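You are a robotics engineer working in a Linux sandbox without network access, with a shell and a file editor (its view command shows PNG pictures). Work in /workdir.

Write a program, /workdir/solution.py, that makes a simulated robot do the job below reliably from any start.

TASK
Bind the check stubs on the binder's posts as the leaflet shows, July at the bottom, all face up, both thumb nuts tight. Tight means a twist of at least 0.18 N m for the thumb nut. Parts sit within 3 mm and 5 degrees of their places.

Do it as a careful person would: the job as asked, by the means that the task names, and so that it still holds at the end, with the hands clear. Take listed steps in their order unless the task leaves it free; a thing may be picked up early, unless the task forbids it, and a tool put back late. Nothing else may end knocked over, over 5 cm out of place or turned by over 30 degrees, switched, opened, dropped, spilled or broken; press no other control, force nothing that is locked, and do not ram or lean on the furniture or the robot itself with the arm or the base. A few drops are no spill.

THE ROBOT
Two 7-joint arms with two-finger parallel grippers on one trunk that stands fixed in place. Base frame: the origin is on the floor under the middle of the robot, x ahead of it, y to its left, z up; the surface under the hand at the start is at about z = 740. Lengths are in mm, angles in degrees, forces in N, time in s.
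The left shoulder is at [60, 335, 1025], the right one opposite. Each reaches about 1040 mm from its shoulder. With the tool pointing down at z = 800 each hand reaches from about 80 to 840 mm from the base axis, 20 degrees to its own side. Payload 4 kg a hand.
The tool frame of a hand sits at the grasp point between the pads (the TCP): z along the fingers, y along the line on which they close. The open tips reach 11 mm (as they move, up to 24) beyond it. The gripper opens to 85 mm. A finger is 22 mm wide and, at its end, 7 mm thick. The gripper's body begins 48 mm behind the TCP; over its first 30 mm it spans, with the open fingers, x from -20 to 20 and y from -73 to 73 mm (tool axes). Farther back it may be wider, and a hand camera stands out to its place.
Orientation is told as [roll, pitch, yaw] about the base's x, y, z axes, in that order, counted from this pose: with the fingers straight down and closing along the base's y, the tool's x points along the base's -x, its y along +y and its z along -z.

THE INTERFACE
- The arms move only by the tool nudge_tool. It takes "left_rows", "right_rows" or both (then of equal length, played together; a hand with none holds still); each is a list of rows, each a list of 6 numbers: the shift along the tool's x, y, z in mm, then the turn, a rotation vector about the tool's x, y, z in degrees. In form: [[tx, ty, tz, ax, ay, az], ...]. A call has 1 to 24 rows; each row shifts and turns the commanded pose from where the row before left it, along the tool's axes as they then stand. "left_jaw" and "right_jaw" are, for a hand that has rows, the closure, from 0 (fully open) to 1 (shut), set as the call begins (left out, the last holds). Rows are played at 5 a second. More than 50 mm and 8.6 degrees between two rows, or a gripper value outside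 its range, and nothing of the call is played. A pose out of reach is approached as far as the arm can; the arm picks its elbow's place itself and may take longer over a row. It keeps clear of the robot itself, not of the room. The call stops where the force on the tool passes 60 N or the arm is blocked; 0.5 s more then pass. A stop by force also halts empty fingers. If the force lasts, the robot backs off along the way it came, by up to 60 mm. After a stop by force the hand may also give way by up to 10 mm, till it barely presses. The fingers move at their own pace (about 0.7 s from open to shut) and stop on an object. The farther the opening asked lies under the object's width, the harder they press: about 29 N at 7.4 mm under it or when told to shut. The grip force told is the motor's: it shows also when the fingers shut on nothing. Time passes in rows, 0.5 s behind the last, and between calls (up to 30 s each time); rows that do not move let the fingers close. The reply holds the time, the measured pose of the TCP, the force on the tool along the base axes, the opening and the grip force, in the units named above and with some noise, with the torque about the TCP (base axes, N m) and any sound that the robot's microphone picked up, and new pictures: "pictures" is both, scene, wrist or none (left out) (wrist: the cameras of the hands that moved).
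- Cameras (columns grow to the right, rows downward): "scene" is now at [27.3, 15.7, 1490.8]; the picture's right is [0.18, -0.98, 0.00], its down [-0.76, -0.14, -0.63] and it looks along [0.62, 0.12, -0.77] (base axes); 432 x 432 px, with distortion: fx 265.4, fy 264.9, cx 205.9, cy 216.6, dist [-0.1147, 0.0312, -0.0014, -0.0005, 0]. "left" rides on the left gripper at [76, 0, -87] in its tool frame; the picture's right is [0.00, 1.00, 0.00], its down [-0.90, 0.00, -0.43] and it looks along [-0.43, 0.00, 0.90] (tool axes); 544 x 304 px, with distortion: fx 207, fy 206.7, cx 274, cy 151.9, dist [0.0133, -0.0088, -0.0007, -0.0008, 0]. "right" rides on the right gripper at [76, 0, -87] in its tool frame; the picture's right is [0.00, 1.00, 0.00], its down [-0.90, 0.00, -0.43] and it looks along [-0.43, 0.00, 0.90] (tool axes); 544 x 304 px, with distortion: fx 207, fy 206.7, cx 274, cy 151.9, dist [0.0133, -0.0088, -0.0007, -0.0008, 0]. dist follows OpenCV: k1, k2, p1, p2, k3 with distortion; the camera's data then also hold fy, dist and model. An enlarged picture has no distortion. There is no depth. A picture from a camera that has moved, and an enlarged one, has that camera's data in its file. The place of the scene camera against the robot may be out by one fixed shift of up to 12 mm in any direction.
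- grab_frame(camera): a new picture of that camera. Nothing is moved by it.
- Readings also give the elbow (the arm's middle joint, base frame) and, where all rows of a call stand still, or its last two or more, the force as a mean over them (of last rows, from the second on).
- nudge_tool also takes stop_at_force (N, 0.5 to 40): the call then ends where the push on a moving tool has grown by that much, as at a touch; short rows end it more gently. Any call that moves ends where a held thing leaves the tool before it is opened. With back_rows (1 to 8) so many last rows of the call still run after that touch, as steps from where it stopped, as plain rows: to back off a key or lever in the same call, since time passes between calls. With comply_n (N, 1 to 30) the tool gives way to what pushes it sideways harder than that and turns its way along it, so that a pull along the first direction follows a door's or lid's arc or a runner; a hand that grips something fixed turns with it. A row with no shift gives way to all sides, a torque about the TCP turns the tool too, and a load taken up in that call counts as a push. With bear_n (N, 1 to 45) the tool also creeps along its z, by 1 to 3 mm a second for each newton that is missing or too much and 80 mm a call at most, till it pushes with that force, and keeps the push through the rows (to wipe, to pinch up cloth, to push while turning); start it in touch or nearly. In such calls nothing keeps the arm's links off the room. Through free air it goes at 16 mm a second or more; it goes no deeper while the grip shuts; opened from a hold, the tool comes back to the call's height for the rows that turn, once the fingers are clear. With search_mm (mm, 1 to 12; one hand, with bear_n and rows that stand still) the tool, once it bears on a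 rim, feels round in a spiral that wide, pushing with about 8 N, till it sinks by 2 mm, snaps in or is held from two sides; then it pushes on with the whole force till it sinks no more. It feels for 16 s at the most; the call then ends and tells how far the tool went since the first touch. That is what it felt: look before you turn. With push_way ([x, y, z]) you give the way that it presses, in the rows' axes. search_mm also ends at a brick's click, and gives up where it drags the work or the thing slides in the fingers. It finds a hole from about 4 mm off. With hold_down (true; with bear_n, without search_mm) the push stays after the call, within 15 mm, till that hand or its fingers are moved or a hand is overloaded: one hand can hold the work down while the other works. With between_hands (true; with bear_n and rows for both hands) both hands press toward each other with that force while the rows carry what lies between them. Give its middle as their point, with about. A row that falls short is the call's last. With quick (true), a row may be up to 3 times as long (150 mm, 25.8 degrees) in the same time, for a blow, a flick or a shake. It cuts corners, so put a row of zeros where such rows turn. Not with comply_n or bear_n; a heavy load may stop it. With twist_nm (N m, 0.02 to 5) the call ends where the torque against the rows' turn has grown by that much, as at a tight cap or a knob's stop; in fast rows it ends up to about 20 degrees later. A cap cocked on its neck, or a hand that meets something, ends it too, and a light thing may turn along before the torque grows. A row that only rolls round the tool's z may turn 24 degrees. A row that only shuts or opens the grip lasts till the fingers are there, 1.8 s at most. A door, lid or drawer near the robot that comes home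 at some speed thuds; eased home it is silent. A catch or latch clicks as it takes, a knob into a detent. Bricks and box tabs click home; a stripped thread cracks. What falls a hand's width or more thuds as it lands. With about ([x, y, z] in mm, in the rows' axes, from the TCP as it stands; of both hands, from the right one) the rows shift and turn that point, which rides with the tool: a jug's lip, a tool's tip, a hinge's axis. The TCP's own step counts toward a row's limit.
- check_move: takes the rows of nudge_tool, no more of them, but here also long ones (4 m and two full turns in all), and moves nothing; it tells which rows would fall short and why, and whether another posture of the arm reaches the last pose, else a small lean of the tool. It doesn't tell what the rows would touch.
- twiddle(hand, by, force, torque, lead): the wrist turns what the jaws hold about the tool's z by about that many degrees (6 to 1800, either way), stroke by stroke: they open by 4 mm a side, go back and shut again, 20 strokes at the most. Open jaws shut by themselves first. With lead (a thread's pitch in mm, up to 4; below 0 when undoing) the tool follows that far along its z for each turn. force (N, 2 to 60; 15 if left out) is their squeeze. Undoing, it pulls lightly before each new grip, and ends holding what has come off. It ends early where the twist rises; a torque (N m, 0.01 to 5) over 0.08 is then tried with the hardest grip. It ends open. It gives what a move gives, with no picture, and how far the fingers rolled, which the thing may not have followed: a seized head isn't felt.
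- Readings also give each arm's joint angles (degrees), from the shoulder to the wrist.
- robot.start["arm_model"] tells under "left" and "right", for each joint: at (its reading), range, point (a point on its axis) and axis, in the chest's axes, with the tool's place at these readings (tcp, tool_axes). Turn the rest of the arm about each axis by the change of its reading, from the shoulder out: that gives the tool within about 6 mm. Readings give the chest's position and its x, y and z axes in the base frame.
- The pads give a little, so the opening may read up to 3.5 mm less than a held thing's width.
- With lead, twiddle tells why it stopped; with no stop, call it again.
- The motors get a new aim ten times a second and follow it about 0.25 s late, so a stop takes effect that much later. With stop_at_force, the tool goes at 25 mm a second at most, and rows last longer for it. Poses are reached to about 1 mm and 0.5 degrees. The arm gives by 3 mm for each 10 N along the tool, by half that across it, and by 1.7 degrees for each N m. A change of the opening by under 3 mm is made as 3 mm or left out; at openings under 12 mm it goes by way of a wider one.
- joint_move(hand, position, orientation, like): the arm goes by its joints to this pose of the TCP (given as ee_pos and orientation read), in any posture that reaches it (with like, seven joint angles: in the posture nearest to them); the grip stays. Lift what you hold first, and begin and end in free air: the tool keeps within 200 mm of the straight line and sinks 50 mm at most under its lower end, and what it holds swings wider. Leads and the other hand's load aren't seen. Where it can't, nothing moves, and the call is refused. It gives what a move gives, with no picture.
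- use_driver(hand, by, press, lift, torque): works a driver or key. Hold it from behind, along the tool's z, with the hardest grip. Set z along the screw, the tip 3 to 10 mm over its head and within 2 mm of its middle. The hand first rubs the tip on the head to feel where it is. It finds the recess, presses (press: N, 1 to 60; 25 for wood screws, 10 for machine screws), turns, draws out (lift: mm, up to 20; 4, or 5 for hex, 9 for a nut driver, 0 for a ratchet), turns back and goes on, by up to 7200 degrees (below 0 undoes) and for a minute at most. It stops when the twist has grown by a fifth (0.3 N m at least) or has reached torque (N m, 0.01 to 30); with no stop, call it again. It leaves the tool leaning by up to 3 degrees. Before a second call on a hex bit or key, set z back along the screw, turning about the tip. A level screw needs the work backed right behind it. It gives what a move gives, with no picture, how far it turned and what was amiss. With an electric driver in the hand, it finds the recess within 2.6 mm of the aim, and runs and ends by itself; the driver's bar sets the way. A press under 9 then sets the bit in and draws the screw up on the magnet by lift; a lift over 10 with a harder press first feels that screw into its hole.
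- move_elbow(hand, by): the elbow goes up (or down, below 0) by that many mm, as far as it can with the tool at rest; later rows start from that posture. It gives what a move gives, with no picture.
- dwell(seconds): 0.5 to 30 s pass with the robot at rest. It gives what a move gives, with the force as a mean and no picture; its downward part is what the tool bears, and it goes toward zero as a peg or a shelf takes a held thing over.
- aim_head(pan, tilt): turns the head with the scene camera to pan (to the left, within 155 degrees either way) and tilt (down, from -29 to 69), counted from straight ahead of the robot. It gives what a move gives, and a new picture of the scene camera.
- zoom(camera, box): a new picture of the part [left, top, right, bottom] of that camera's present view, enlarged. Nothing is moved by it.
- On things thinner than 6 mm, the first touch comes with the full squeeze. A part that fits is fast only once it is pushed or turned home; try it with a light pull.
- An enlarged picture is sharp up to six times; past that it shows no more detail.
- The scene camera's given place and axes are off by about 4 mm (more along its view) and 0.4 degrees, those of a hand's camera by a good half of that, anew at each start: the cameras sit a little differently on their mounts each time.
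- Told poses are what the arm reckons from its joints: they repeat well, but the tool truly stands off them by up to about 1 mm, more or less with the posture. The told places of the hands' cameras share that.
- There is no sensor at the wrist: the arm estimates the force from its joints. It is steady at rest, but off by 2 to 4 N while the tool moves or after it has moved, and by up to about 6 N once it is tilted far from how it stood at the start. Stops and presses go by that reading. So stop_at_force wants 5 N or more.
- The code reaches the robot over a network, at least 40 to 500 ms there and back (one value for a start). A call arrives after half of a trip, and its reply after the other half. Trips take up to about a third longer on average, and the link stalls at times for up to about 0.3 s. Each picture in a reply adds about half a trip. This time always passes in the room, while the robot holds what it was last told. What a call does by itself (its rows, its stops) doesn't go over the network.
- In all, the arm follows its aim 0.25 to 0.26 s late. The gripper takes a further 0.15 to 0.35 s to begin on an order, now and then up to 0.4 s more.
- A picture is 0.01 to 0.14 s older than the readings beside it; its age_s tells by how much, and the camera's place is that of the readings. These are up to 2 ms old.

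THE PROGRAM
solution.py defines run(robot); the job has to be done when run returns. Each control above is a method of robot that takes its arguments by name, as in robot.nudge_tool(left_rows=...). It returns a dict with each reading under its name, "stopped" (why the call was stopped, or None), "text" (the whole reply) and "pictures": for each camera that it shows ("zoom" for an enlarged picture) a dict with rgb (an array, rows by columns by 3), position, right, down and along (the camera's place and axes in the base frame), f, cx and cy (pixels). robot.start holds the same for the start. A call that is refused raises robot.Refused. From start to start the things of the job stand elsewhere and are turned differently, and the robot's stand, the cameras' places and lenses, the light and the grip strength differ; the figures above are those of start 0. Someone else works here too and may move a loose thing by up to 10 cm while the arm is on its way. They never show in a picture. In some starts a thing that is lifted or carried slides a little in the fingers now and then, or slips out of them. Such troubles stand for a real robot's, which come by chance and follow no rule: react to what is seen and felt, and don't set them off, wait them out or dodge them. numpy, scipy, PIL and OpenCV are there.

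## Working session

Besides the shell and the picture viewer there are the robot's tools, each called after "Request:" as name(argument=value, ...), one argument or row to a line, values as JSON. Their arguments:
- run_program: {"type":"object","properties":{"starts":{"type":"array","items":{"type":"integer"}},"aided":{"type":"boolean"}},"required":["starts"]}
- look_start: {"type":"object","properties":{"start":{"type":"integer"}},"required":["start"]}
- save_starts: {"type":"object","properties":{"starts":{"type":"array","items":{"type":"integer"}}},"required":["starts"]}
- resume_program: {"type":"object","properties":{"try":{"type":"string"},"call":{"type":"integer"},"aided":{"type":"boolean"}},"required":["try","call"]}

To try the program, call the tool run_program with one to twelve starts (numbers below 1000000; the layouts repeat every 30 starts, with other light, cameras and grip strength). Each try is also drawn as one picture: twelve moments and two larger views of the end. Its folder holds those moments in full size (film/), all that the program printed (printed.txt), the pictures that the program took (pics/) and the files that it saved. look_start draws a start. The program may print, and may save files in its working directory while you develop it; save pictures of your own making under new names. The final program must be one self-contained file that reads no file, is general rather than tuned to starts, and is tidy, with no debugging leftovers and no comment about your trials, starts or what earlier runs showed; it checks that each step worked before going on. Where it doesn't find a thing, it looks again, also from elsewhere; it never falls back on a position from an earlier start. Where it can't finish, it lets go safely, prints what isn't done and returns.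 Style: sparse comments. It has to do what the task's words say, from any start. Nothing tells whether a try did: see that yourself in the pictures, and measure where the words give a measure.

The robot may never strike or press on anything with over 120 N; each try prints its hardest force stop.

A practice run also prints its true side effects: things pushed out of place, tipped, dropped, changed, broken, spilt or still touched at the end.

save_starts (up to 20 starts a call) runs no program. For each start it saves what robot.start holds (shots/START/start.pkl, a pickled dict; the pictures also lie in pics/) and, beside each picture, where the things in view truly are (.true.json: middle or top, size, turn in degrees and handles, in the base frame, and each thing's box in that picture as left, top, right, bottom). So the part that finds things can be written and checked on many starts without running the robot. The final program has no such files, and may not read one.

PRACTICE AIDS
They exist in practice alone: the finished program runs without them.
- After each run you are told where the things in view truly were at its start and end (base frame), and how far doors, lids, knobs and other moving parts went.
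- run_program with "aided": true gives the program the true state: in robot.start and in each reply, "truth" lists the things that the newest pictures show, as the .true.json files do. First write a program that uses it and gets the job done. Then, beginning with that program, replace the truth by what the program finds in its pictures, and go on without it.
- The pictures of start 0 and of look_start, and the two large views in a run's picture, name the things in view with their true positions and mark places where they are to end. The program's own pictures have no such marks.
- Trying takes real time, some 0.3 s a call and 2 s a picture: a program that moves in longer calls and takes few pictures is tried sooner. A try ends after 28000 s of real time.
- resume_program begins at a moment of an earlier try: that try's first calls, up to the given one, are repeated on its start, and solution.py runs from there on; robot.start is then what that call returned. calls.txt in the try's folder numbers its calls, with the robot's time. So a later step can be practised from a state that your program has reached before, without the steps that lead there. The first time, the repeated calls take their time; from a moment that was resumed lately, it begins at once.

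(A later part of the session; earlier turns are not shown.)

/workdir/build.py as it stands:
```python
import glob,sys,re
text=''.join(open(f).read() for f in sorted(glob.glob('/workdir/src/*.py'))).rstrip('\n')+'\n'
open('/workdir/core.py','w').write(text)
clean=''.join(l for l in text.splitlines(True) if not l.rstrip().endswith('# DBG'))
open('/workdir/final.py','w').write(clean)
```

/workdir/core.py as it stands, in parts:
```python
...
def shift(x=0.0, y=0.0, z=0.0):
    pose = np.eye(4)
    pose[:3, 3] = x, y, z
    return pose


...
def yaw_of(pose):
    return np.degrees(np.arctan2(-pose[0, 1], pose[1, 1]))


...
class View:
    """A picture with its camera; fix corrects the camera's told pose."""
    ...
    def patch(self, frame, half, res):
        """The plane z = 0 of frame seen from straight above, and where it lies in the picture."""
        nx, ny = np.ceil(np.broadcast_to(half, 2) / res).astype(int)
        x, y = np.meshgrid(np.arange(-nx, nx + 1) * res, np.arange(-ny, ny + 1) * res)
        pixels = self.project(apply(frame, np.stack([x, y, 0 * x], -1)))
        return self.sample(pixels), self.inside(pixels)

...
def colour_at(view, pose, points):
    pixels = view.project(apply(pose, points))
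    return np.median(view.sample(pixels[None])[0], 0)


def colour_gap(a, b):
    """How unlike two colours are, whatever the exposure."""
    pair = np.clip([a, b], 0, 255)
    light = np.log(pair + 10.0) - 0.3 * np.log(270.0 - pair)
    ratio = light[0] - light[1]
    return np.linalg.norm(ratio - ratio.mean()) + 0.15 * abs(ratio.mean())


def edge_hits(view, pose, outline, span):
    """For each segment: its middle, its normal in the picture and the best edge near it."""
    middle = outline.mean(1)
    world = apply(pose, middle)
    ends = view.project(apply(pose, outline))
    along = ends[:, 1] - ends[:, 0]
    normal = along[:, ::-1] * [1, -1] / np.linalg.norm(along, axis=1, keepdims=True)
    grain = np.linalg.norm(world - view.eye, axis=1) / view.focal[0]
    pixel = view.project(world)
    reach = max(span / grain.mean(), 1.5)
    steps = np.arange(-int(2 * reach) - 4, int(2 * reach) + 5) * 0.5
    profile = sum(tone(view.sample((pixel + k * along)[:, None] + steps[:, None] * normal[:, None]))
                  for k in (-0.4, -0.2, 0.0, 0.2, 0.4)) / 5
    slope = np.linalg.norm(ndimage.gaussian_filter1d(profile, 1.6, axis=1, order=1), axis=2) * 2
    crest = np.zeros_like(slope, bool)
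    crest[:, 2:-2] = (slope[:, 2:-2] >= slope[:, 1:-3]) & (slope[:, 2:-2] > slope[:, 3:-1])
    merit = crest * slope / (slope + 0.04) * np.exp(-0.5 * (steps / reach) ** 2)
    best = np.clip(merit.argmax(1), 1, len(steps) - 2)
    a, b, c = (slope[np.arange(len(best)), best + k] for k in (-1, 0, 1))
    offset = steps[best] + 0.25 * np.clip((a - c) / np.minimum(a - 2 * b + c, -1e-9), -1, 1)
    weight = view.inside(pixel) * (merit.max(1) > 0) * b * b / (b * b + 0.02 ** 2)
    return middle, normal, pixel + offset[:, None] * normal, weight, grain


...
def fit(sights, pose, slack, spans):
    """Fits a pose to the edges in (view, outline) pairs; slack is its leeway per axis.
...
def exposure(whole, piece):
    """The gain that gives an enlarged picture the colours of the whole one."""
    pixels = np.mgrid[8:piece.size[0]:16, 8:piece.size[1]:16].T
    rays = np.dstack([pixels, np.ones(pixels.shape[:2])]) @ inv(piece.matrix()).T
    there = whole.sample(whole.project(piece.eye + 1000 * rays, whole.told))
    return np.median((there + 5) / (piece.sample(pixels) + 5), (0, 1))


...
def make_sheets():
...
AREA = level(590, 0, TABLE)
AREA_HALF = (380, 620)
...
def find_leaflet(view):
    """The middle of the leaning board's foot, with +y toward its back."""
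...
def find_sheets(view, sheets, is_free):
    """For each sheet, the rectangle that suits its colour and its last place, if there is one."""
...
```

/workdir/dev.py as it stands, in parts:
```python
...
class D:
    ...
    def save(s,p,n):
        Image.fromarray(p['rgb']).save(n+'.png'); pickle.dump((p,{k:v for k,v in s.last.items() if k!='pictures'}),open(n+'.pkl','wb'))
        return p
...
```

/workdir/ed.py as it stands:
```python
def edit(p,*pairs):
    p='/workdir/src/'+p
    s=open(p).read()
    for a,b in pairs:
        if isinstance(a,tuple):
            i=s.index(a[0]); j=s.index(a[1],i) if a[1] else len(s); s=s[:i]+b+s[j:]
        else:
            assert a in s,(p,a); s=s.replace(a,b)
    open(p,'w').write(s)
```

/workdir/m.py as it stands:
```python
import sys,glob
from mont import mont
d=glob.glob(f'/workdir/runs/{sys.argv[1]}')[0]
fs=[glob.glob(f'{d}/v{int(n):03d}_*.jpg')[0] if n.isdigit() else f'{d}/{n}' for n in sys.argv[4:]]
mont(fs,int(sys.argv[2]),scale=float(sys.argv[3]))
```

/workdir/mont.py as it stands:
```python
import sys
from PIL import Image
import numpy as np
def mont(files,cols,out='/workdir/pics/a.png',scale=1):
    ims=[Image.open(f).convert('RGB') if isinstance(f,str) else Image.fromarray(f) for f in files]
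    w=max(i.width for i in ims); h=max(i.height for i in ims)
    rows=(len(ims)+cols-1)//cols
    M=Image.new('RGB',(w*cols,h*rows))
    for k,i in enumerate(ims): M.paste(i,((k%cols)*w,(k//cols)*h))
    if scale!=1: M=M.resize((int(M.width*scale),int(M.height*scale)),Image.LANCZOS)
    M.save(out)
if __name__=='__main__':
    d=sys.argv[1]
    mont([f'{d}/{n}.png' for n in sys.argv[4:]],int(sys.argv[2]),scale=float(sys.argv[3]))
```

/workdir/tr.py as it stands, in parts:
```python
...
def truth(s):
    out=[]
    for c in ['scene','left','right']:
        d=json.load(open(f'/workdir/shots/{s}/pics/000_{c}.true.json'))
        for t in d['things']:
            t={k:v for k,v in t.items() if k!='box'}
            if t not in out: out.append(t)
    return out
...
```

View /workdir/pics/a.png

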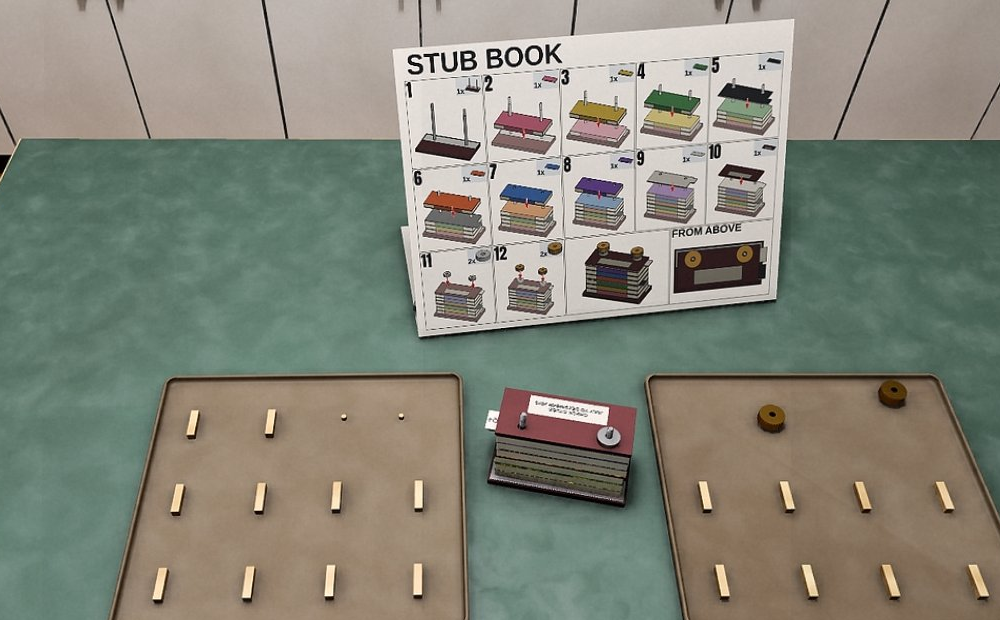

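```bash
cd /workdir && python3 -c "
from PIL import Image
import glob
fs=['runs/028_start29/film/06_537s.png','runs/028_start29/film/07_685s.png']
ims=[Image.open(f) for f in fs]; print([i.size for i in ims])
w,h=ims[0].size
o=Image.new('RGB',(2*w,h))
for k,i in enumerate(ims): o.paste(i,(k*w,0))
o.save('pics/a.png')"; ls runs/028_start29/pics | sed -n 130,150p; grep -n "scene \|leaflet" runs/028_start29/log.txt | head
```

```text
[(640, 400), (640, 400)]
161_zoom.png
167_zoom.json
167_zoom.png
171_zoom.json
171_zoom.png
173_zoom.json
173_zoom.png
182_zoom.json
182_zoom.png
183_zoom.json
183_zoom.png
184_zoom.json
184_zoom.png
186_zoom.json
186_zoom.png
188_zoom.json
188_zoom.png
193_zoom.json
193_zoom.png
197_zoom.json
197_zoom.png
23:  73.9 scene [6.08 -12.7] 
```

View /workdir/pics/a.png

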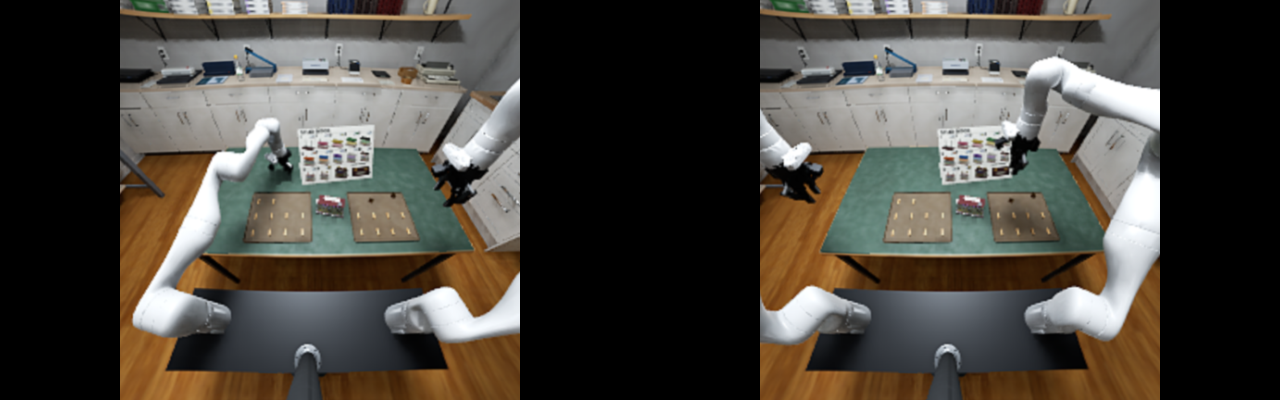

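View /workdir/pics/b.png

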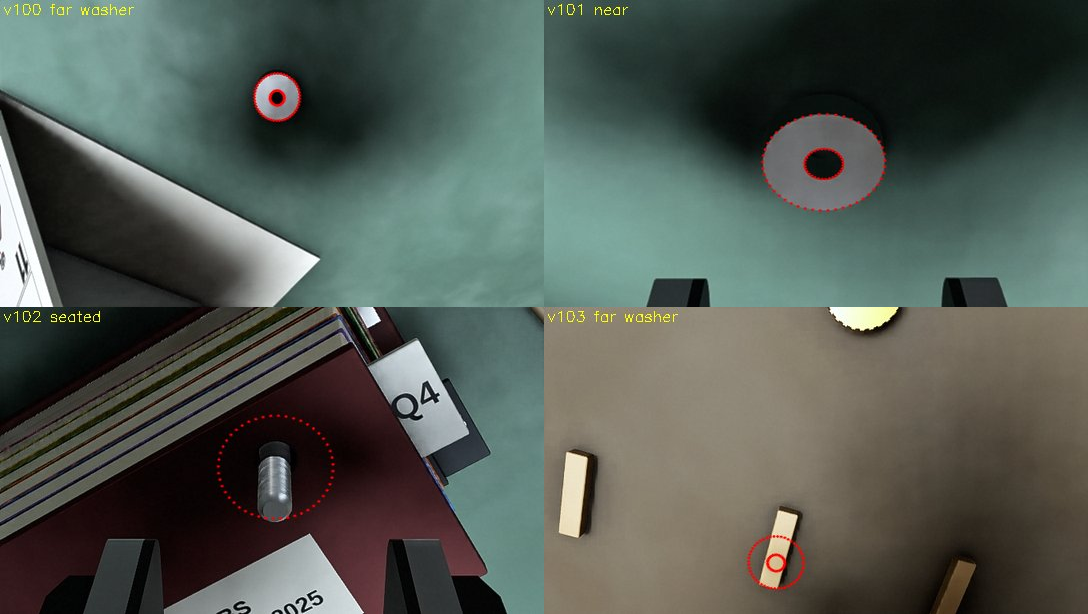

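```bash
cd /workdir && python3 -c "
from PIL import Image
import glob
fs=sorted(glob.glob('runs/028_start29/film/*.png'))[:9]
o=Image.new('RGB',(3*480,3*330))
for k,f in enumerate(fs): o.paste(Image.open(f).crop((240,110,400,220)).resize((480,330),Image.LANCZOS),(k%3*480,k//3*330))
o.save('pics/a.png')"; cat runs/028_start29/printed.txt | head -5
```

```text
Trying again: stopped in row 5 (left hand): the held thing left the tool; the commanded pose is now the measured one
 547.1 TROUBLE   TRUE [527.0 -147.0 825.0 115.0 0] [773.0 35.0 753.0 -27.0 90]
Trying again: the washer is not to be seen
 640.6 TROUBLE   TRUE [527.0 -147.0 825.0 115.0 0] [773.0 35.0 753.0 -27.0 90]
Trying again: the washer is not to be seen
```

View /workdir/pics/a.png

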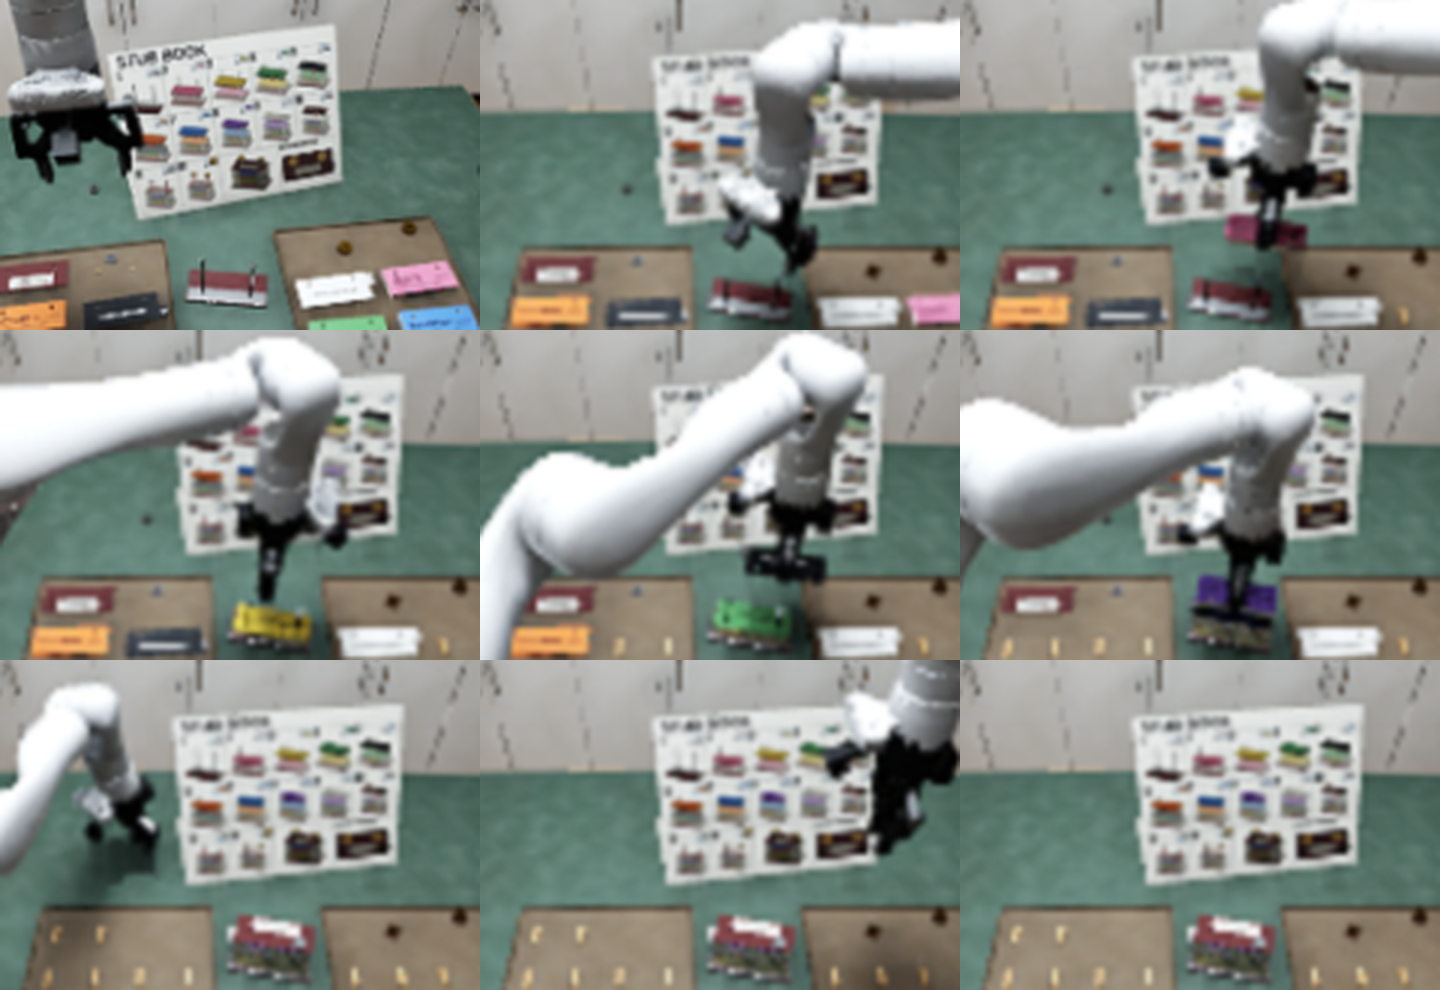

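```bash
cd /workdir && cat tr.py; python3 -c "
from tr import truth
for s in (29,):
    for k,v in truth(s).items(): print(k,v)
" 2>&1 | cut -c1-250 | head -30; head -24 runs/028_start29/log.txt | cut -c1-150
```

```text
import json,sys,pickle
def truth(s):
    out=[]
    for c in ['scene','left','right']:
        d=json.load(open(f'/workdir/shots/{s}/pics/000_{c}.true.json'))
        for t in d['things']:
            t={k:v for k,v in t.items() if k!='box'}
            if t not in out: out.append(t)
    return out
if __name__=='__main__':
    for s in map(int,sys.argv[1:]):
        d=pickle.load(open(f'shots/{s}/start.pkl','rb'))
        print('---',s,d['left_ee_pos'],d['right_ee_pos'],d['chest position'],d['head pan, tilt'])
        for t in sorted(truth(s),key=lambda t:t['name']):
            print('  ',t['name'][:22].ljust(22),t['centre'],t['size'],t['yaw'],t['tilt'],t['foot_top_z'],{k:v for k,v in t.items() if k not in('name','centre','size','yaw','tilt','foot_top_z')} or '')
Traceback (most recent call last):
  File "<string>", line 4, in <module>
    for k,v in truth(s).items(): print(k,v)
               ^^^^^^^^^^^^^^
AttributeError: 'list' object has no attribute 'items'
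   0.0 binder [529.7 -95.3 840.0 77.5 0.00] 0.66 v001
  31.6 sight [549.0 -113.1 747.5 77.6 0.00] 0.67 0.65 v002
  34.7 tip [523.7 -144.3 840.0 77.6 0.00] 0.95 v003
  34.7 tip [540.2 -68.9 840.0 77.6 0.00] 0.75 v004
  39.1 tip [526.3 -146.7 840.0 77.7 0.00] 0.95 v005
  39.1 tip [543.1 -70.6 840.0 77.7 0.00] 0.85 v006
  43.5 tip [529.0 -144.1 840.0 77.6 0.00] 0.91 v007
  43.5 tip [545.5 -68.7 840.0 77.6 0.00] 0.89 v008
  47.9 tip [526.6 -146.7 840.0 77.6 0.00] 0.94 v009
  47.9 tip [543.1 -71.4 840.0 77.6 0.00] 0.91 v010
  47.9 calib [-1.58 2.33 -3.68 -0.05 0.17 0.16 534.7 -106.4 77.5] 8 0.18 
  57.1 sight [550.5 -109.2 747.5 77.2 0.00] 0.66 0.85 v011
  60.5 tip [525.9 -146.1 840.0 77.2 0.00] 0.81 v012
  60.5 tip [542.9 -69.8 840.0 77.2 0.00] 0.95 v013
  65.1 tip [527.0 -145.3 840.0 77.5 0.00] 0.87 v014
  65.1 tip [544.1 -68.6 840.0 77.5 0.00] 0.98 v015
  69.5 tip [528.5 -146.2 840.0 77.4 0.00] 0.96 v016
  69.5 tip [545.6 -69.9 840.0 77.4 0.00] 0.94 v017
  73.9 tip [527.4 -144.7 840.0 77.4 0.00] 0.80 v018
  73.9 tip [544.5 -68.7 840.0 77.4 0.00] 0.98 v019
  73.9 calib [0.66 1.32 -2.73 0.10 0.10 0.02 535.8 -108.0 77.4] 8 0.14 
  73.9 survey [1 1 1 1 1 1 1 1 1 3 3 3 3] v020
  73.9 scene [6.08 -12.7] 
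  81.2 far July stubs [520.4 -445.6 762.6 -88.1 0.80] 0.90 0.99 [212.6 151.3 190.4] 0.10 v021
```

```bash
cd /workdir && python3 tr.py 29 | cut -c1-200; python3 - <<'E'
import pickle,numpy as np,core,glob
from core import *
for n in (1,104,140):
    f=glob.glob(f'runs/028_start29/v{n:03d}_*.pkl')[0]
    p,fix,_=pickle.load(open(f,'rb'))
    L,s=find_leaflet(View(p)); print(n,L[:2,3],yaw_of(L),s)
E
```

```text
--- 29 [538.3, 74.6, 1047.9] [455.9, -475.0, 1025.3] [-0.1, -0.0, 1024.8] [-6.9, 52.9]
   august stub bundle     [426.0, 222.0, 757.0] [125.0, 54.0, 11.0] -89.0 0 [752.0, 763.0] 
   binder back            [551.0, -110.0, 790.0] [137.0, 66.0, 100.0] 78.0 0 [740.0, 840.0] 
   binder cover           [610.0, 225.0, 754.0] [127.0, 56.0, 4.0] -89.0 0 [752.0, 756.0] 
   december stub bundle   [429.0, 68.0, 757.0] [125.0, 54.0, 11.0] -92.0 0 [752.0, 763.0] 
   fourth quarter divider [520.0, -296.0, 753.0] [137.0, 54.0, 2.0] -88.0 0 [752.0, 754.0] 
   july stub bundle       [520.0, -444.0, 757.0] [125.0, 54.0, 11.0] -88.0 0 [752.0, 763.0] 
   left stub tray         [519.0, 144.0, 746.0] [320.0, 300.0, 12.0] -89.0 0 [740.0, 752.0] 
   november stub bundle   [428.0, -444.0, 757.0] [125.0, 54.0, 11.0] -91.0 0 [752.0, 763.0] 
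   october stub bundle    [518.0, 224.0, 757.0] [125.0, 54.0, 11.0] -88.0 0 [752.0, 763.0] 
   post washer            [636.0, 87.0, 747.0] [21.0, 21.0, 6.0] 138.0 0 [744.0, 750.0] 
   post washer            [824.0, 121.0, 743.0] [21.0, 21.0, 6.0] 36.0 0 [740.0, 746.0] 
   right stub tray        [520.0, -370.0, 746.0] [320.0, 300.0, 12.0] -90.0 0 [740.0, 752.0] 
   september stub bundle  [428.0, -290.0, 757.0] [125.0, 54.0, 11.0] -92.0 0 [752.0, 763.0] 
   third quarter divider  [521.0, 64.0, 753.0] [137.0, 54.0, 2.0] -86.0 0 [752.0, 754.0] 
   thumb nut              [607.0, -334.0, 751.0] [26.0, 26.0, 14.0] 105.0 0 [744.0, 758.0] 
   thumb nut              [640.0, -470.0, 751.0] [26.0, 26.0, 14.0] -6.0 0 [744.0, 758.0] 
1 [ 758. -155.] -82.0 0.5984219003865691
104 [ 758. -155.] -82.0 0.5936080499080144
140 [ 758. -155.] -82.0 0.5935722808951964
```

```bash
cd /workdir && python3 - <<'E'
import pickle,numpy as np,core,glob,json,cv2
from core import *
d=pickle.load(open('shots/29/start.pkl','rb'))
p=dict(d['pictures']['scene'])
k=4
p['rgb']=cv2.resize(np.asarray(p['rgb']),None,fx=k,fy=k,interpolation=cv2.INTER_CUBIC)
p['f']*=k; p['fy']*=k; p['cx']=(p['cx']+.5)*k-.5; p['cy']=(p['cy']+.5)*k-.5
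L,s=find_leaflet(View(p)); print(L[:2,3],yaw_of(L),s)
print([t['name'] for t in json.load(open('shots/29/pics/000_scene.true.json'))['things']])
print(json.load(open('shots/29/pics/000_scene.true.json')).keys())
print(d['left_joint angles'],d['right_joint angles'],d['left_elbow'],d['right_elbow'])
E
grep -l -i leaflet shots/*/pics/*.true.json | head -3; cat runs/028_start29/film.png >/dev/null; ls runs/028_start29/pics | head -5
```

```text
[ 765. -162.] -82.0 0.5031570840978743
['binder back', 'july stub bundle', 'august stub bundle', 'september stub bundle', 'third quarter divider', 'october stub bundle', 'november stub bundle', 'december stub bundle', 'fourth quarter divider', 'binder cover', 'post washer', 'post washer', 'thumb nut', 'thumb nut', 'right stub tray', 'left stub tray']
dict_keys(['time_s', 'things'])
[13.2, 36.1, -30.9, 60.0, 17.6, 88.0, 140.3] [13.7, 20.1, 47.5, 91.7, -15.2, 74.8, -143.9] [299.7, 279.8, 1366.9] [207.1, -302.0, 1418.0]
shots/27/pics/000_left.true.json
shots/27/pics/000_right.true.json
shots/27/pics/000_scene.true.json
000_left.json
000_left.png
000_right.json
000_right.png
000_scene.json
```

View /workdir/runs/028_start29/film.png

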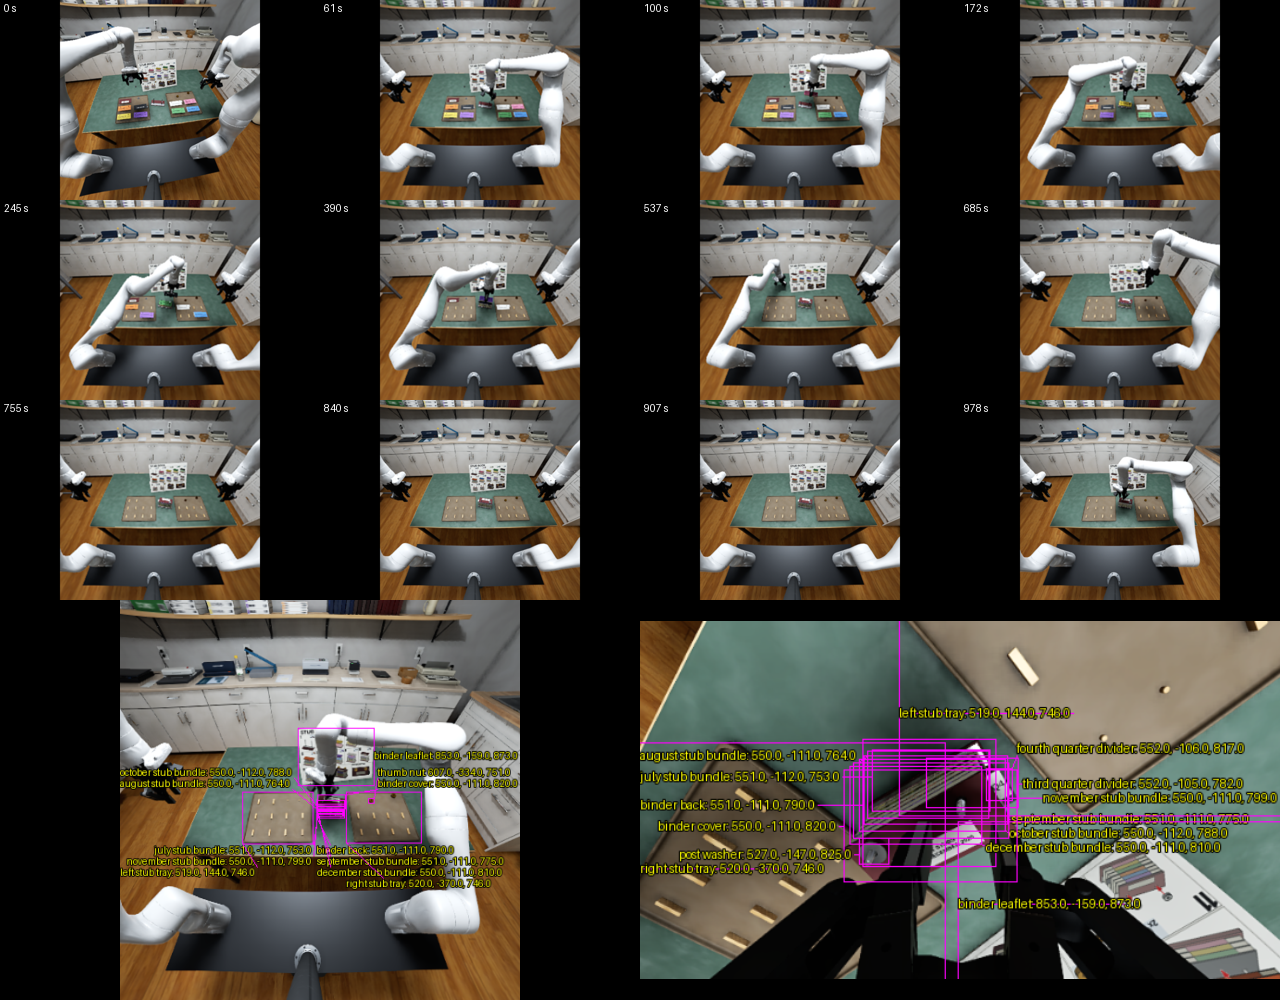

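```bash
cd /workdir && for r in 028_start3 028_start14; do echo $r; grep "stroke\| nut \[" runs/$r/log.txt | grep -v far | awk '{$1="";print}' | cut -c1-75 | paste - - ; done; grep -h "left the tool" runs/02[5-8]*/log.txt | sed 's/|.*stopped in/ /' | cut -c1-120; grep -h TROUBLE runs/028_start18/log.txt runs/028_start0/log.txt | cut -c1-150|head -12
```

```text
028_start3
 nut [0.15 -0.30 3.46 0.00 0.00 0.00] 847.5 0.99 v126	 stroke 270 0.04 1.30 43.7 [12.0 23.9] -
 stroke 360 0.06 0.40 43.6 [15.3 23.9] -	 stroke 450 -0.02 0.50 43.8 [12.3 23.9] -
 stroke 720 0.03 1.40 43.7 [12.5 23.9] -	 stroke 990 0.04 1.20 44.0 [11.7 23.9] -
 stroke 1260 0.02 1.40 43.9 [11.7 23.9] -	 stroke 1530 0.01 1.20 43.5 [12.9 23.9] -
 stroke 1800 0.17 1.30 43.7 [13.1 23.9] -	 stroke 1827 0.05 0.30 43.4 [16.6 23.9] -
 stroke 1917 -0.01 0.30 43.7 [11.1 23.9] -	 stroke 2007 0.02 0.40 44.0 [14.0 23.9] -
 stroke 2097 0.08 0.50 43.8 [13.0 23.9] -	 stroke 2187 0.12 0.50 43.5 [10.3 23.9] -
 stroke 2214 0.14 0.40 43.3 [13.1 23.9] -	 stroke 2241 0.16 0.60 43.4 [14.4 23.9] -
 stroke 2268 0.15 0.30 43.8 [12.6 23.9] -	 stroke 2295 0.15 0.40 43.8 [11.5 23.9] -
 stroke 2322 0.36 2.00 43.5 [9.70 26.0] -	 nut [0.88 0.59 -2.96 0.00 0.00 0.00] 841.0 0.98 v128
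 nut [0.85 -0.27 3.39 0.00 0.00 -0.00] 847.4 0.94 v130	 stroke 270 -0.03 0.40 43.5 [14.2 26.0] -
 stroke 540 0.01 1.10 43.6 [16.8 26.0] -	 stroke 810 0.04 1.00 43.9 [12.6 26.0] -
 stroke 900 0.00 0.30 43.8 [10.4 26.0] -	 stroke 1170 0.01 1.00 43.3 [11.5 26.0] -
 stroke 1440 0.03 1.00 43.5 [14.2 26.0] -	 stroke 1710 0.02 1.00 43.8 [12.2 26.0] -
 stroke 1800 0.03 0.50 44.4 [12.4 26.0] -	 stroke 1890 0.00 0.30 43.8 [11.0 26.0] -
 stroke 1980 0.04 0.50 43.7 [15.1 26.0] -	 stroke 2070 0.02 0.50 43.8 [15.2 26.0] -
 stroke 2160 0.09 0.70 44.0 [11.0 26.0] -	 stroke 2187 0.06 0.30 43.5 [13.1 25.5] -
 stroke 2214 0.04 0.50 44.1 [11.8 25.5] -	 stroke 2241 0.10 0.90 43.6 [15.6 23.9] -
 stroke 2268 0.13 0.30 43.7 [12.1 23.9] -	 stroke 2295 0.08 0.20 43.8 [12.5 23.9] -
 stroke 2322 0.14 0.10 44.1 [13.2 23.9] -	 stroke 2349 0.16 0.10 43.7 [13.6 23.9] -
 stroke 2376 0.44 1.20 43.5 [10.6 25.5] -	 nut [1.34 -0.54 -3.54 0.00 0.00 0.00] 840.5 0.97 v132
 nut [1.64 0.65 -2.93 0.00 0.00 -0.00] 841.1 0.98 v134	 stroke 2330 0.26 0.40 44.2 [11.2 26.0] -
 nut [0.46 0.27 -3.47 0.00 0.00 0.00] 840.5 0.97 v136	
028_start14
 nut [-0.08 0.49 3.12 0.00 0.00 0.00] 847.1 0.74 v122	 stroke 270 0.03 0.90 27.5 [8.80 23.9] -
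 stroke 540 0.02 0.90 27.7 [10.4 23.9] -	 stroke 810 0.02 0.90 27.2 [9.70 23.9] -
 stroke 1080 0.02 0.70 28.1 [12.5 23.9] -	 stroke 1350 0.02 1.00 28.2 [8.90 23.9] -
 stroke 1620 0.02 1.20 27.6 [9.90 23.9] -	 stroke 1890 0.00 1.00 28.4 [12.0 23.9] -
 stroke 1980 0.03 0.10 28.1 [10.2 23.9] -	 stroke 2070 0.07 0.30 27.7 [11.4 23.9] -
 stroke 2160 0.15 0.20 28.1 [11.5 23.9] -	 stroke 2187 0.15 0.20 27.4 [12.7 23.9] -
 stroke 2214 0.15 0.10 28.2 [12.0 23.9] -	 stroke 2241 0.21 0.10 27.6 [9.00 24.4] -
 stroke 2268 0.22 0.20 28.1 [9.50 24.4] -	 stroke 2295 0.25 1.90 27.6 [7.70 26.0] -
 stroke 2303 0.14 0.80 27.8 [9.50 26.0] -	 stroke 2311 0.04 0.70 27.8 [9.60 25.6] -
 stroke 2319 -0.09 0.70 28.2 [7.70 24.4] -	 stroke 2327 0.42 0.40 28.3 [11.2 24.4] -
 nut [0.32 0.37 -2.84 0.00 0.00 -0.00] 841.2 0.97 v124	 nut [0.62 -0.39 3.63 0.00 0.00 0.00] 847.6 0.99 v126
 stroke 270 0.04 1.00 27.5 [10.1 23.9] -	 stroke 360 0.01 0.50 27.7 [10.0 23.9] -
 stroke 630 0.02 0.90 28.1 [11.0 23.9] -	 stroke 900 0.02 1.00 28.3 [11.0 23.9] -
 stroke 1170 0.00 0.80 28.2 [11.7 23.9] -	 stroke 1440 0.02 1.00 27.2 [7.90 23.9] -
 stroke 1710 0.01 1.00 27.8 [7.60 23.9] -	 stroke 1800 0.02 0.60 27.8 [8.70 23.9] -
 stroke 1890 0.02 0.20 27.6 [10.5 23.9] -	 stroke 1980 0.02 0.50 27.6 [10.0 23.9] -
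 stroke 2070 0.03 0.00 27.7 [10.8 23.9] -	 stroke 2160 0.10 0.40 27.9 [10.0 23.9] -
 stroke 2187 0.14 0.10 27.4 [10.7 23.9] -	 stroke 2214 0.12 0.10 27.0 [9.80 23.9] -
 stroke 2241 0.16 0.20 27.8 [12.5 23.9] -	 stroke 2268 0.15 0.10 27.9 [9.90 23.9] -
 stroke 2295 0.17 0.10 27.4 [10.0 24.4] -	 stroke 2322 0.25 0.10 27.6 [9.00 24.4] -
 stroke 2349 0.14 1.90 28.0 [6.20 26.0] -	 stroke 2357 0.06 0.60 28.0 [9.90 25.6] -
 stroke 2365 -0.06 0.90 27.9 [8.90 24.8] -	 stroke 2373 0.32 0.40 27.9 [7.00 23.9] -
 nut [0.07 -0.11 -3.63 0.00 0.00 0.00] 840.4 0.96 v128	 nut [0.41 -0.18 -2.59 0.00 0.00 0.00] 841.4 0.81 v130
 stroke 2335 0.32 0.20 28.3 [9.90 25.6] -	 nut [-0.26 0.30 -3.76 0.00 0.00 0.00] 840.2 0.94 v132
 542.9 missed [850.2 268.0 792.6 175.3 13.1] 180.1 [0.00 0.00 -0.00 0.00 -0.00 -0.00] [13.5 88.3 117.0 20.3 -117.2 87.8 
 177.6 missed [605.2 -70.9 895.0 102.5 0.14] 139.2 [0.00 -0.00 0.00 -0.00 -0.00 0.00]    row 13 (left hand): the held th
 224.5 missed [613.0 22.1 896.1 105.5 0.30] 135.0 [0.00 -0.00 0.00 -0.00 -0.00 -0.00]    row 6 (left hand): the held thi
 402.5 missed [611.5 20.2 890.2 105.4 0.00] 135.1 [0.00 0.00 0.00 -0.00 -0.00 0.00]    row 6 (left hand): the held thing
 580.2 missed [706.4 -197.0 795.4 177.1 0.05] 195.0 [-0.00 0.00 0.00 -0.00 -0.00 0.00]    row 5 (right hand): the held t
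 547.1 missed [548.5 -96.7 906.0 -77.6 14.3] 323.8 [-0.00 0.00 0.00 0.00 0.00 -0.00]    row 5 (left hand): the held thin
 224.5 TROUBLE   TRUE [621.0 313.0 757.0 -87.0 0]
 402.5 TROUBLE   TRUE [710.0 328.0 754.0 -88.0 0]
 580.2 TROUBLE   TRUE [670.0 42.0 840.0 -134.0 0] [705.0 -199.0 751.0 65.0 0]
 363.1 TROUBLE   TRUE [513.0 91.0 799.0 -113.0 0]
 433.1 TROUBLE   TRUE [513.0 91.0 799.0 -113.0 0]
 494.6 TROUBLE   TRUE [513.0 91.0 799.0 -113.0 0]
 556.9 TROUBLE   TRUE [513.0 91.0 799.0 -113.0 0]
 618.9 TROUBLE   TRUE [513.0 91.0 799.0 -113.0 0]
 681.1 TROUBLE   TRUE [513.0 91.0 799.0 -113.0 0]
 743.2 TROUBLE   TRUE [513.0 91.0 799.0 -113.0 0]
```

```bash
cd /workdir && cat > t6.py <<'E'
import pickle,numpy as np,core,glob,re
from core import *
S={s.name.split()[0]:s for s in make_sheets()}
rows=[]
for d in sorted(glob.glob('runs/02[78]_start*')):
    for l in open(d+'/log.txt'):
        m=re.match(r'\s*[\d.]+ far (\w+) .*?\] ([\d.]+) ([\d.]+) .* v(\d+)',l)
        if m and m[1] in S:
            p,fix,ps=pickle.load(open(glob.glob(f'{d}/v{m[4]}_*.pkl')[0],'rb'))
            v=View(p,fix); s=S[m[1]]
            q=[fit([(v,o)],ps[0],(.01,.01,0,0,0,0),(0.6,))[1] for o in (s.holes[:32],s.holes[32:],s.border)]
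            rows.append((min(q[:2]),max(q[:2]),q[2],float(m[2]),float(m[3]),m[1],d[5:],m[4]))
rows.sort()
for r in rows[:22]: print(*[f'{x:.2f}' if isinstance(x,float) else x for x in r])
print(len(rows)); print(sorted(r[3] for r in rows)[:16])
E
python3 t6.py
```

```text
0.03 0.50 0.99 0.90 0.80 July 028_start16 021
0.08 0.28 0.63 0.48 0.51 third 027_start3 088
0.08 0.38 0.48 0.48 0.41 third 027_start3 091
0.10 0.23 0.41 0.47 0.34 third 027_start3 079
0.14 0.36 0.43 0.49 0.38 third 027_start3 075
0.15 0.29 0.59 0.48 0.49 third 027_start3 077
0.16 0.39 0.34 0.50 0.32 third 027_start3 068
0.17 0.50 0.59 0.48 0.51 third 027_start3 093
0.19 0.24 0.33 0.50 0.30 third 027_start3 066
0.23 0.50 0.35 0.49 0.37 third 027_start3 086
0.25 0.29 0.69 0.49 0.58 third 027_start3 081
0.25 0.38 0.77 0.48 0.64 third 027_start3 104
0.26 0.27 0.63 0.51 0.53 third 027_start3 099
0.26 0.39 0.82 0.53 0.69 third 028_start16 063
0.27 0.32 0.83 0.52 0.68 third 028_start16 057
0.27 0.42 0.55 0.50 0.49 third 027_start3 102
0.27 0.50 0.59 0.47 0.54 third 027_start3 095
0.28 0.54 0.40 0.15 0.41 third 027_start3 073
0.28 0.30 0.85 0.54 0.69 third 028_start16 060
0.30 0.34 0.43 0.14 0.39 third 027_start3 084
0.31 0.40 0.81 0.52 0.68 third 028_start16 075
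0.32 0.39 0.84 0.52 0.70 third 028_start16 069
108
[0.14, 0.15, 0.27, 0.46, 0.47, 0.47, 0.48, 0.48, 0.48, 0.48, 0.48, 0.48, 0.49, 0.49, 0.49, 0.49]
```

```bash
cd /workdir && sed -n 22,40p runs/028_start16/log.txt | cut -c1-150; python3 m.py 028_start16 3 1 21 22 25 26 27 28
```

```text
  85.7 survey [1 1 1 1 1 1 1 1 1 3 3 3 3] v020
  85.7 scene [-1.73 -15.6] 
  93.7 far July stubs [519.8 -445.5 763.9 -87.8 0.53] 0.90 0.80 [212.5 144.5 181.9] 0.06 v021
  96.4 near [519.9 -445.5 763.9 -87.7 1.43] 0.87 0.82 v022
 102.1 down -1.67 [0.90 0.40 2.50] - 
 106.0 shut 53.9 22.5 [1.60 -1.50 -0.80] 
 116.0 tip [562.5 -157.1 840.0 102.9 0.00] 0.70 v023
 116.0 tip [544.4 -79.2 840.0 102.9 0.00] 0.68 v024
 116.0 held [-3.02 1.64 -1.74 -0.00 -0.10 -0.00] 0.87 v025
 120.7 held [0.30 -0.84 -2.10 0.00 1.64 0.78] 0.65 v026
 120.7 miss [0.69 0.29 2.23] 
 123.7 held [-0.14 0.94 -2.17 -0.00 -0.95 -0.74] 0.80 v027
 123.7 enter 2.18 7.31 [0.29 0.44 -7.31 -0.00 -0.00 -0.92] [1.80 -2.30 1.10] - 
 128.3 tip [562.4 -157.3 840.0 103.0 0.00] 0.72 v028
 128.3 tip [544.5 -79.3 840.0 103.0 0.00] 0.65 v029
 128.3 held [-0.47 0.04 -0.70 0.00 -0.77 0.01] 0.85 v030
 132.8 held [-0.07 -0.16 0.51 -0.00 -1.10 0.07] 0.83 v031
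 132.8 miss [0.39 0.13 0.21] 
 136.1 held [0.03 -0.32 0.12 0.00 -1.05 0.01] 0.85 v032
```

View /workdir/pics/a.png

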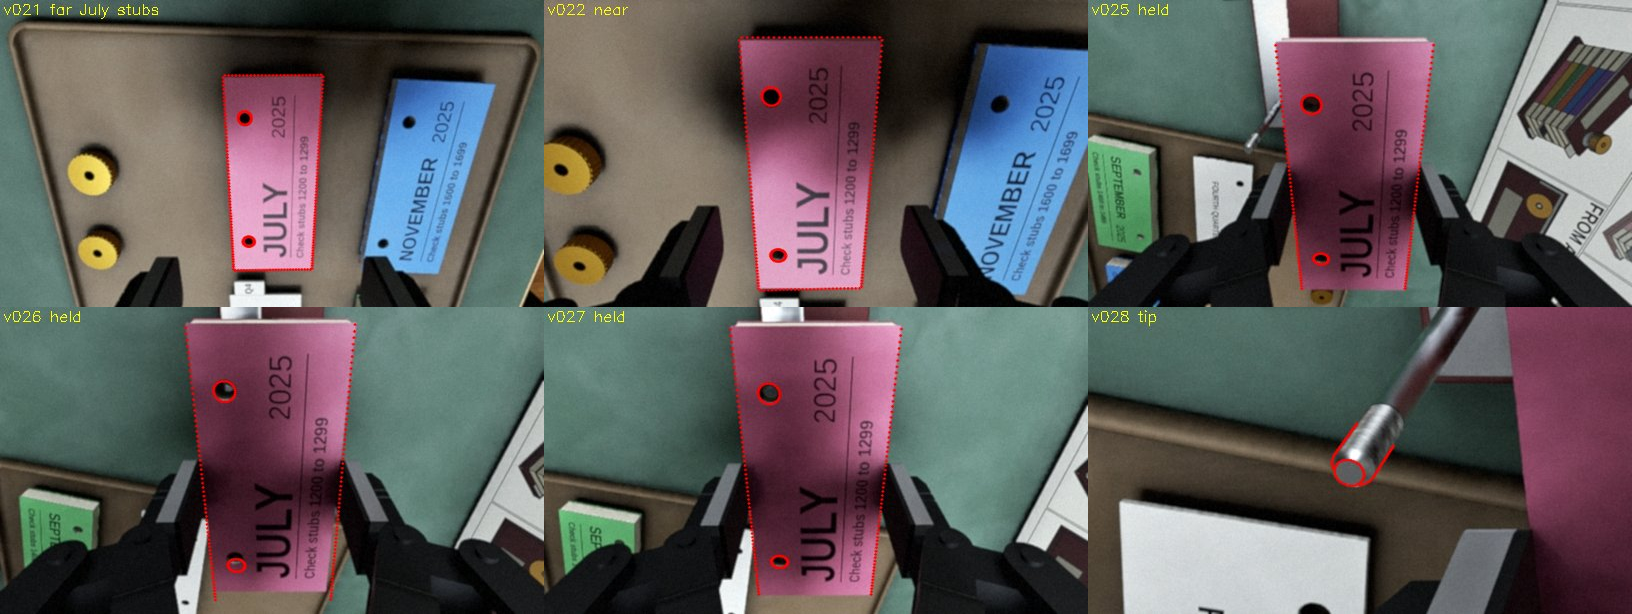

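```bash
cd /workdir && grep -h " far " runs/02[5-8]*/log.txt | grep -v "washer\|thumb" | sed -E 's/.*far (\w+).*\] ([0-9.]+) ([0-9.]+) \[.*/\2 \3 \1/' | sort -n | awk '$1>0.52' | head -24 | paste - - - -; echo; grep -h " far " runs/02[6-8]*/log.txt | grep "washer\|thumb" | sed -E 's/.*far (\w+).*\] ([0-9.]+) ([0-9.]+) \[.*/\2 \3 \1/' | sort -n | awk '$1>0.36' | head -32 | paste - - - -; echo; grep -h " held " runs/02[78]*/log.txt | sed -E 's/.*\] ([0-9.]+) v.*/\1/' | sort -n | head -20 | paste -s; grep -h " seated " runs/028*/log.txt | sed -E 's/.*seated (\[.*\]) ([0-9.]+) \[.*/\2 \1/' | sort -n | awk '$1>0.55' | head -12
```

```text
0.53 0.69 third	0.53 0.70 third	0.54 0.56 third	0.54 0.69 third
0.68 0.95 cover	0.68 0.98 July	0.71 0.96 cover	0.71 0.96 cover
0.71 0.96 third	0.71 0.97 cover	0.72 0.94 third	0.72 0.95 third
0.72 0.96 third	0.72 0.97 cover	0.73 0.88 third	0.73 0.91 third
0.73 0.96 third	0.73 0.96 third	0.74 0.90 third	0.74 0.97 third
0.74 0.99 cover	0.75 0.98 cover	0.76 0.91 August	0.76 0.99 cover

0.37 0.45 washer	0.38 0.46 washer	0.38 0.47 washer	0.38 0.47 washer
0.38 0.47 washer	0.38 0.47 washer	0.84 1.00 thumb	0.85 0.79 thumb
0.85 1.00 thumb	0.86 0.61 thumb	0.86 0.64 thumb	0.86 0.65 thumb
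0.86 0.65 thumb	0.86 0.66 thumb	0.86 0.67 thumb	0.86 0.70 thumb
0.87 0.61 thumb	0.87 0.64 thumb	0.87 0.64 thumb	0.87 0.66 thumb
0.87 0.66 thumb	0.87 0.66 thumb	0.87 0.67 thumb	0.87 0.67 thumb
0.87 0.67 thumb	0.87 0.69 thumb	0.87 0.69 thumb	0.87 0.69 thumb
0.87 0.69 thumb	0.87 0.70 thumb	0.87 0.70 thumb	0.87 0.71 thumb

0.65	0.74	0.78	0.79	0.79	0.80	0.80	0.81	0.81	0.81	0.81	0.82	0.82	0.83	0.83	0.83	0.83	0.83	0.83	0.84
0.78 [0.39 0.18 -0.64 0.00 0.00 -0.09]
0.78 [0.41 -0.15 2.17 0.00 0.00 -0.30]
0.83 [1.00 1.26 1.17 0.00 0.00 -0.07]
0.84 [0.36 0.05 -0.04 0.00 0.00 0.69]
0.84 [0.50 0.53 -0.26 0.00 0.00 0.12]
0.85 [-0.06 0.34 0.63 0.00 0.00 0.34]
0.85 [-0.14 -0.45 1.12 0.00 0.00 0.01]
0.88 [0.66 -0.09 0.85 0.00 0.00 0.11]
0.90 [-0.02 -0.07 0.65 0.00 0.00 0.08]
0.90 [-0.08 0.51 0.32 0.00 0.00 -0.46]
0.91 [-0.45 0.25 2.20 0.00 0.00 0.32]
0.91 [0.92 -0.21 -0.82 0.00 0.00 0.23]
```

```bash
cd /workdir
python3 - <<'E'
from ed import edit
edit('20_view.py',(('def colour_gap','def edge_hits'),'''def colour_gap(a, b):
    """How unlike two colours are, whatever the exposure."""
    a, b = np.clip(a, 0, 255), np.clip(b, 0, 255)
    ratio = np.log((a + 10.0) / (b + 10.0)) - 0.3 * np.log((270.0 - a) / (270.0 - b))
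    return np.sqrt(3) * ratio.std(-1) + 0.15 * np.abs(ratio.mean(-1))


'''))
E
python3 build.py; cat > t7.py <<'E'
import pickle,numpy as np,core,glob,re,sys
from core import *
from PIL import Image
def load(d,n):
    p,fix,ps=pickle.load(open(glob.glob(f'runs/{d}/v{n:03d}_*.pkl')[0],'rb')); return View(p,fix)
d=sys.argv[1]
v0=load(d,int(sys.argv[2])); v=load(d,int(sys.argv[3]))
S=make_sheets(); P=find_sheets(v0,S,lambda p:True)
im,seen=v.patch(shift(z=18)@AREA,AREA_HALF,2.5)
out=[np.clip(im,0,255)]
for s,p in zip(S,P):
    tint=colour_at(v0,p,s.face)
    g=colour_gap(im,tint)
    out.append(np.dstack([255*(g<0.12),255*(g<0.18),255*(g<0.25)])*seen[...,None])
Image.fromarray(np.uint8(np.vstack([np.hstack(out[:5]),np.hstack(out[5:])]))).save('pics/a.png')
E
python3 t7.py 028_start16 20 37
```

```text
(no output)
```

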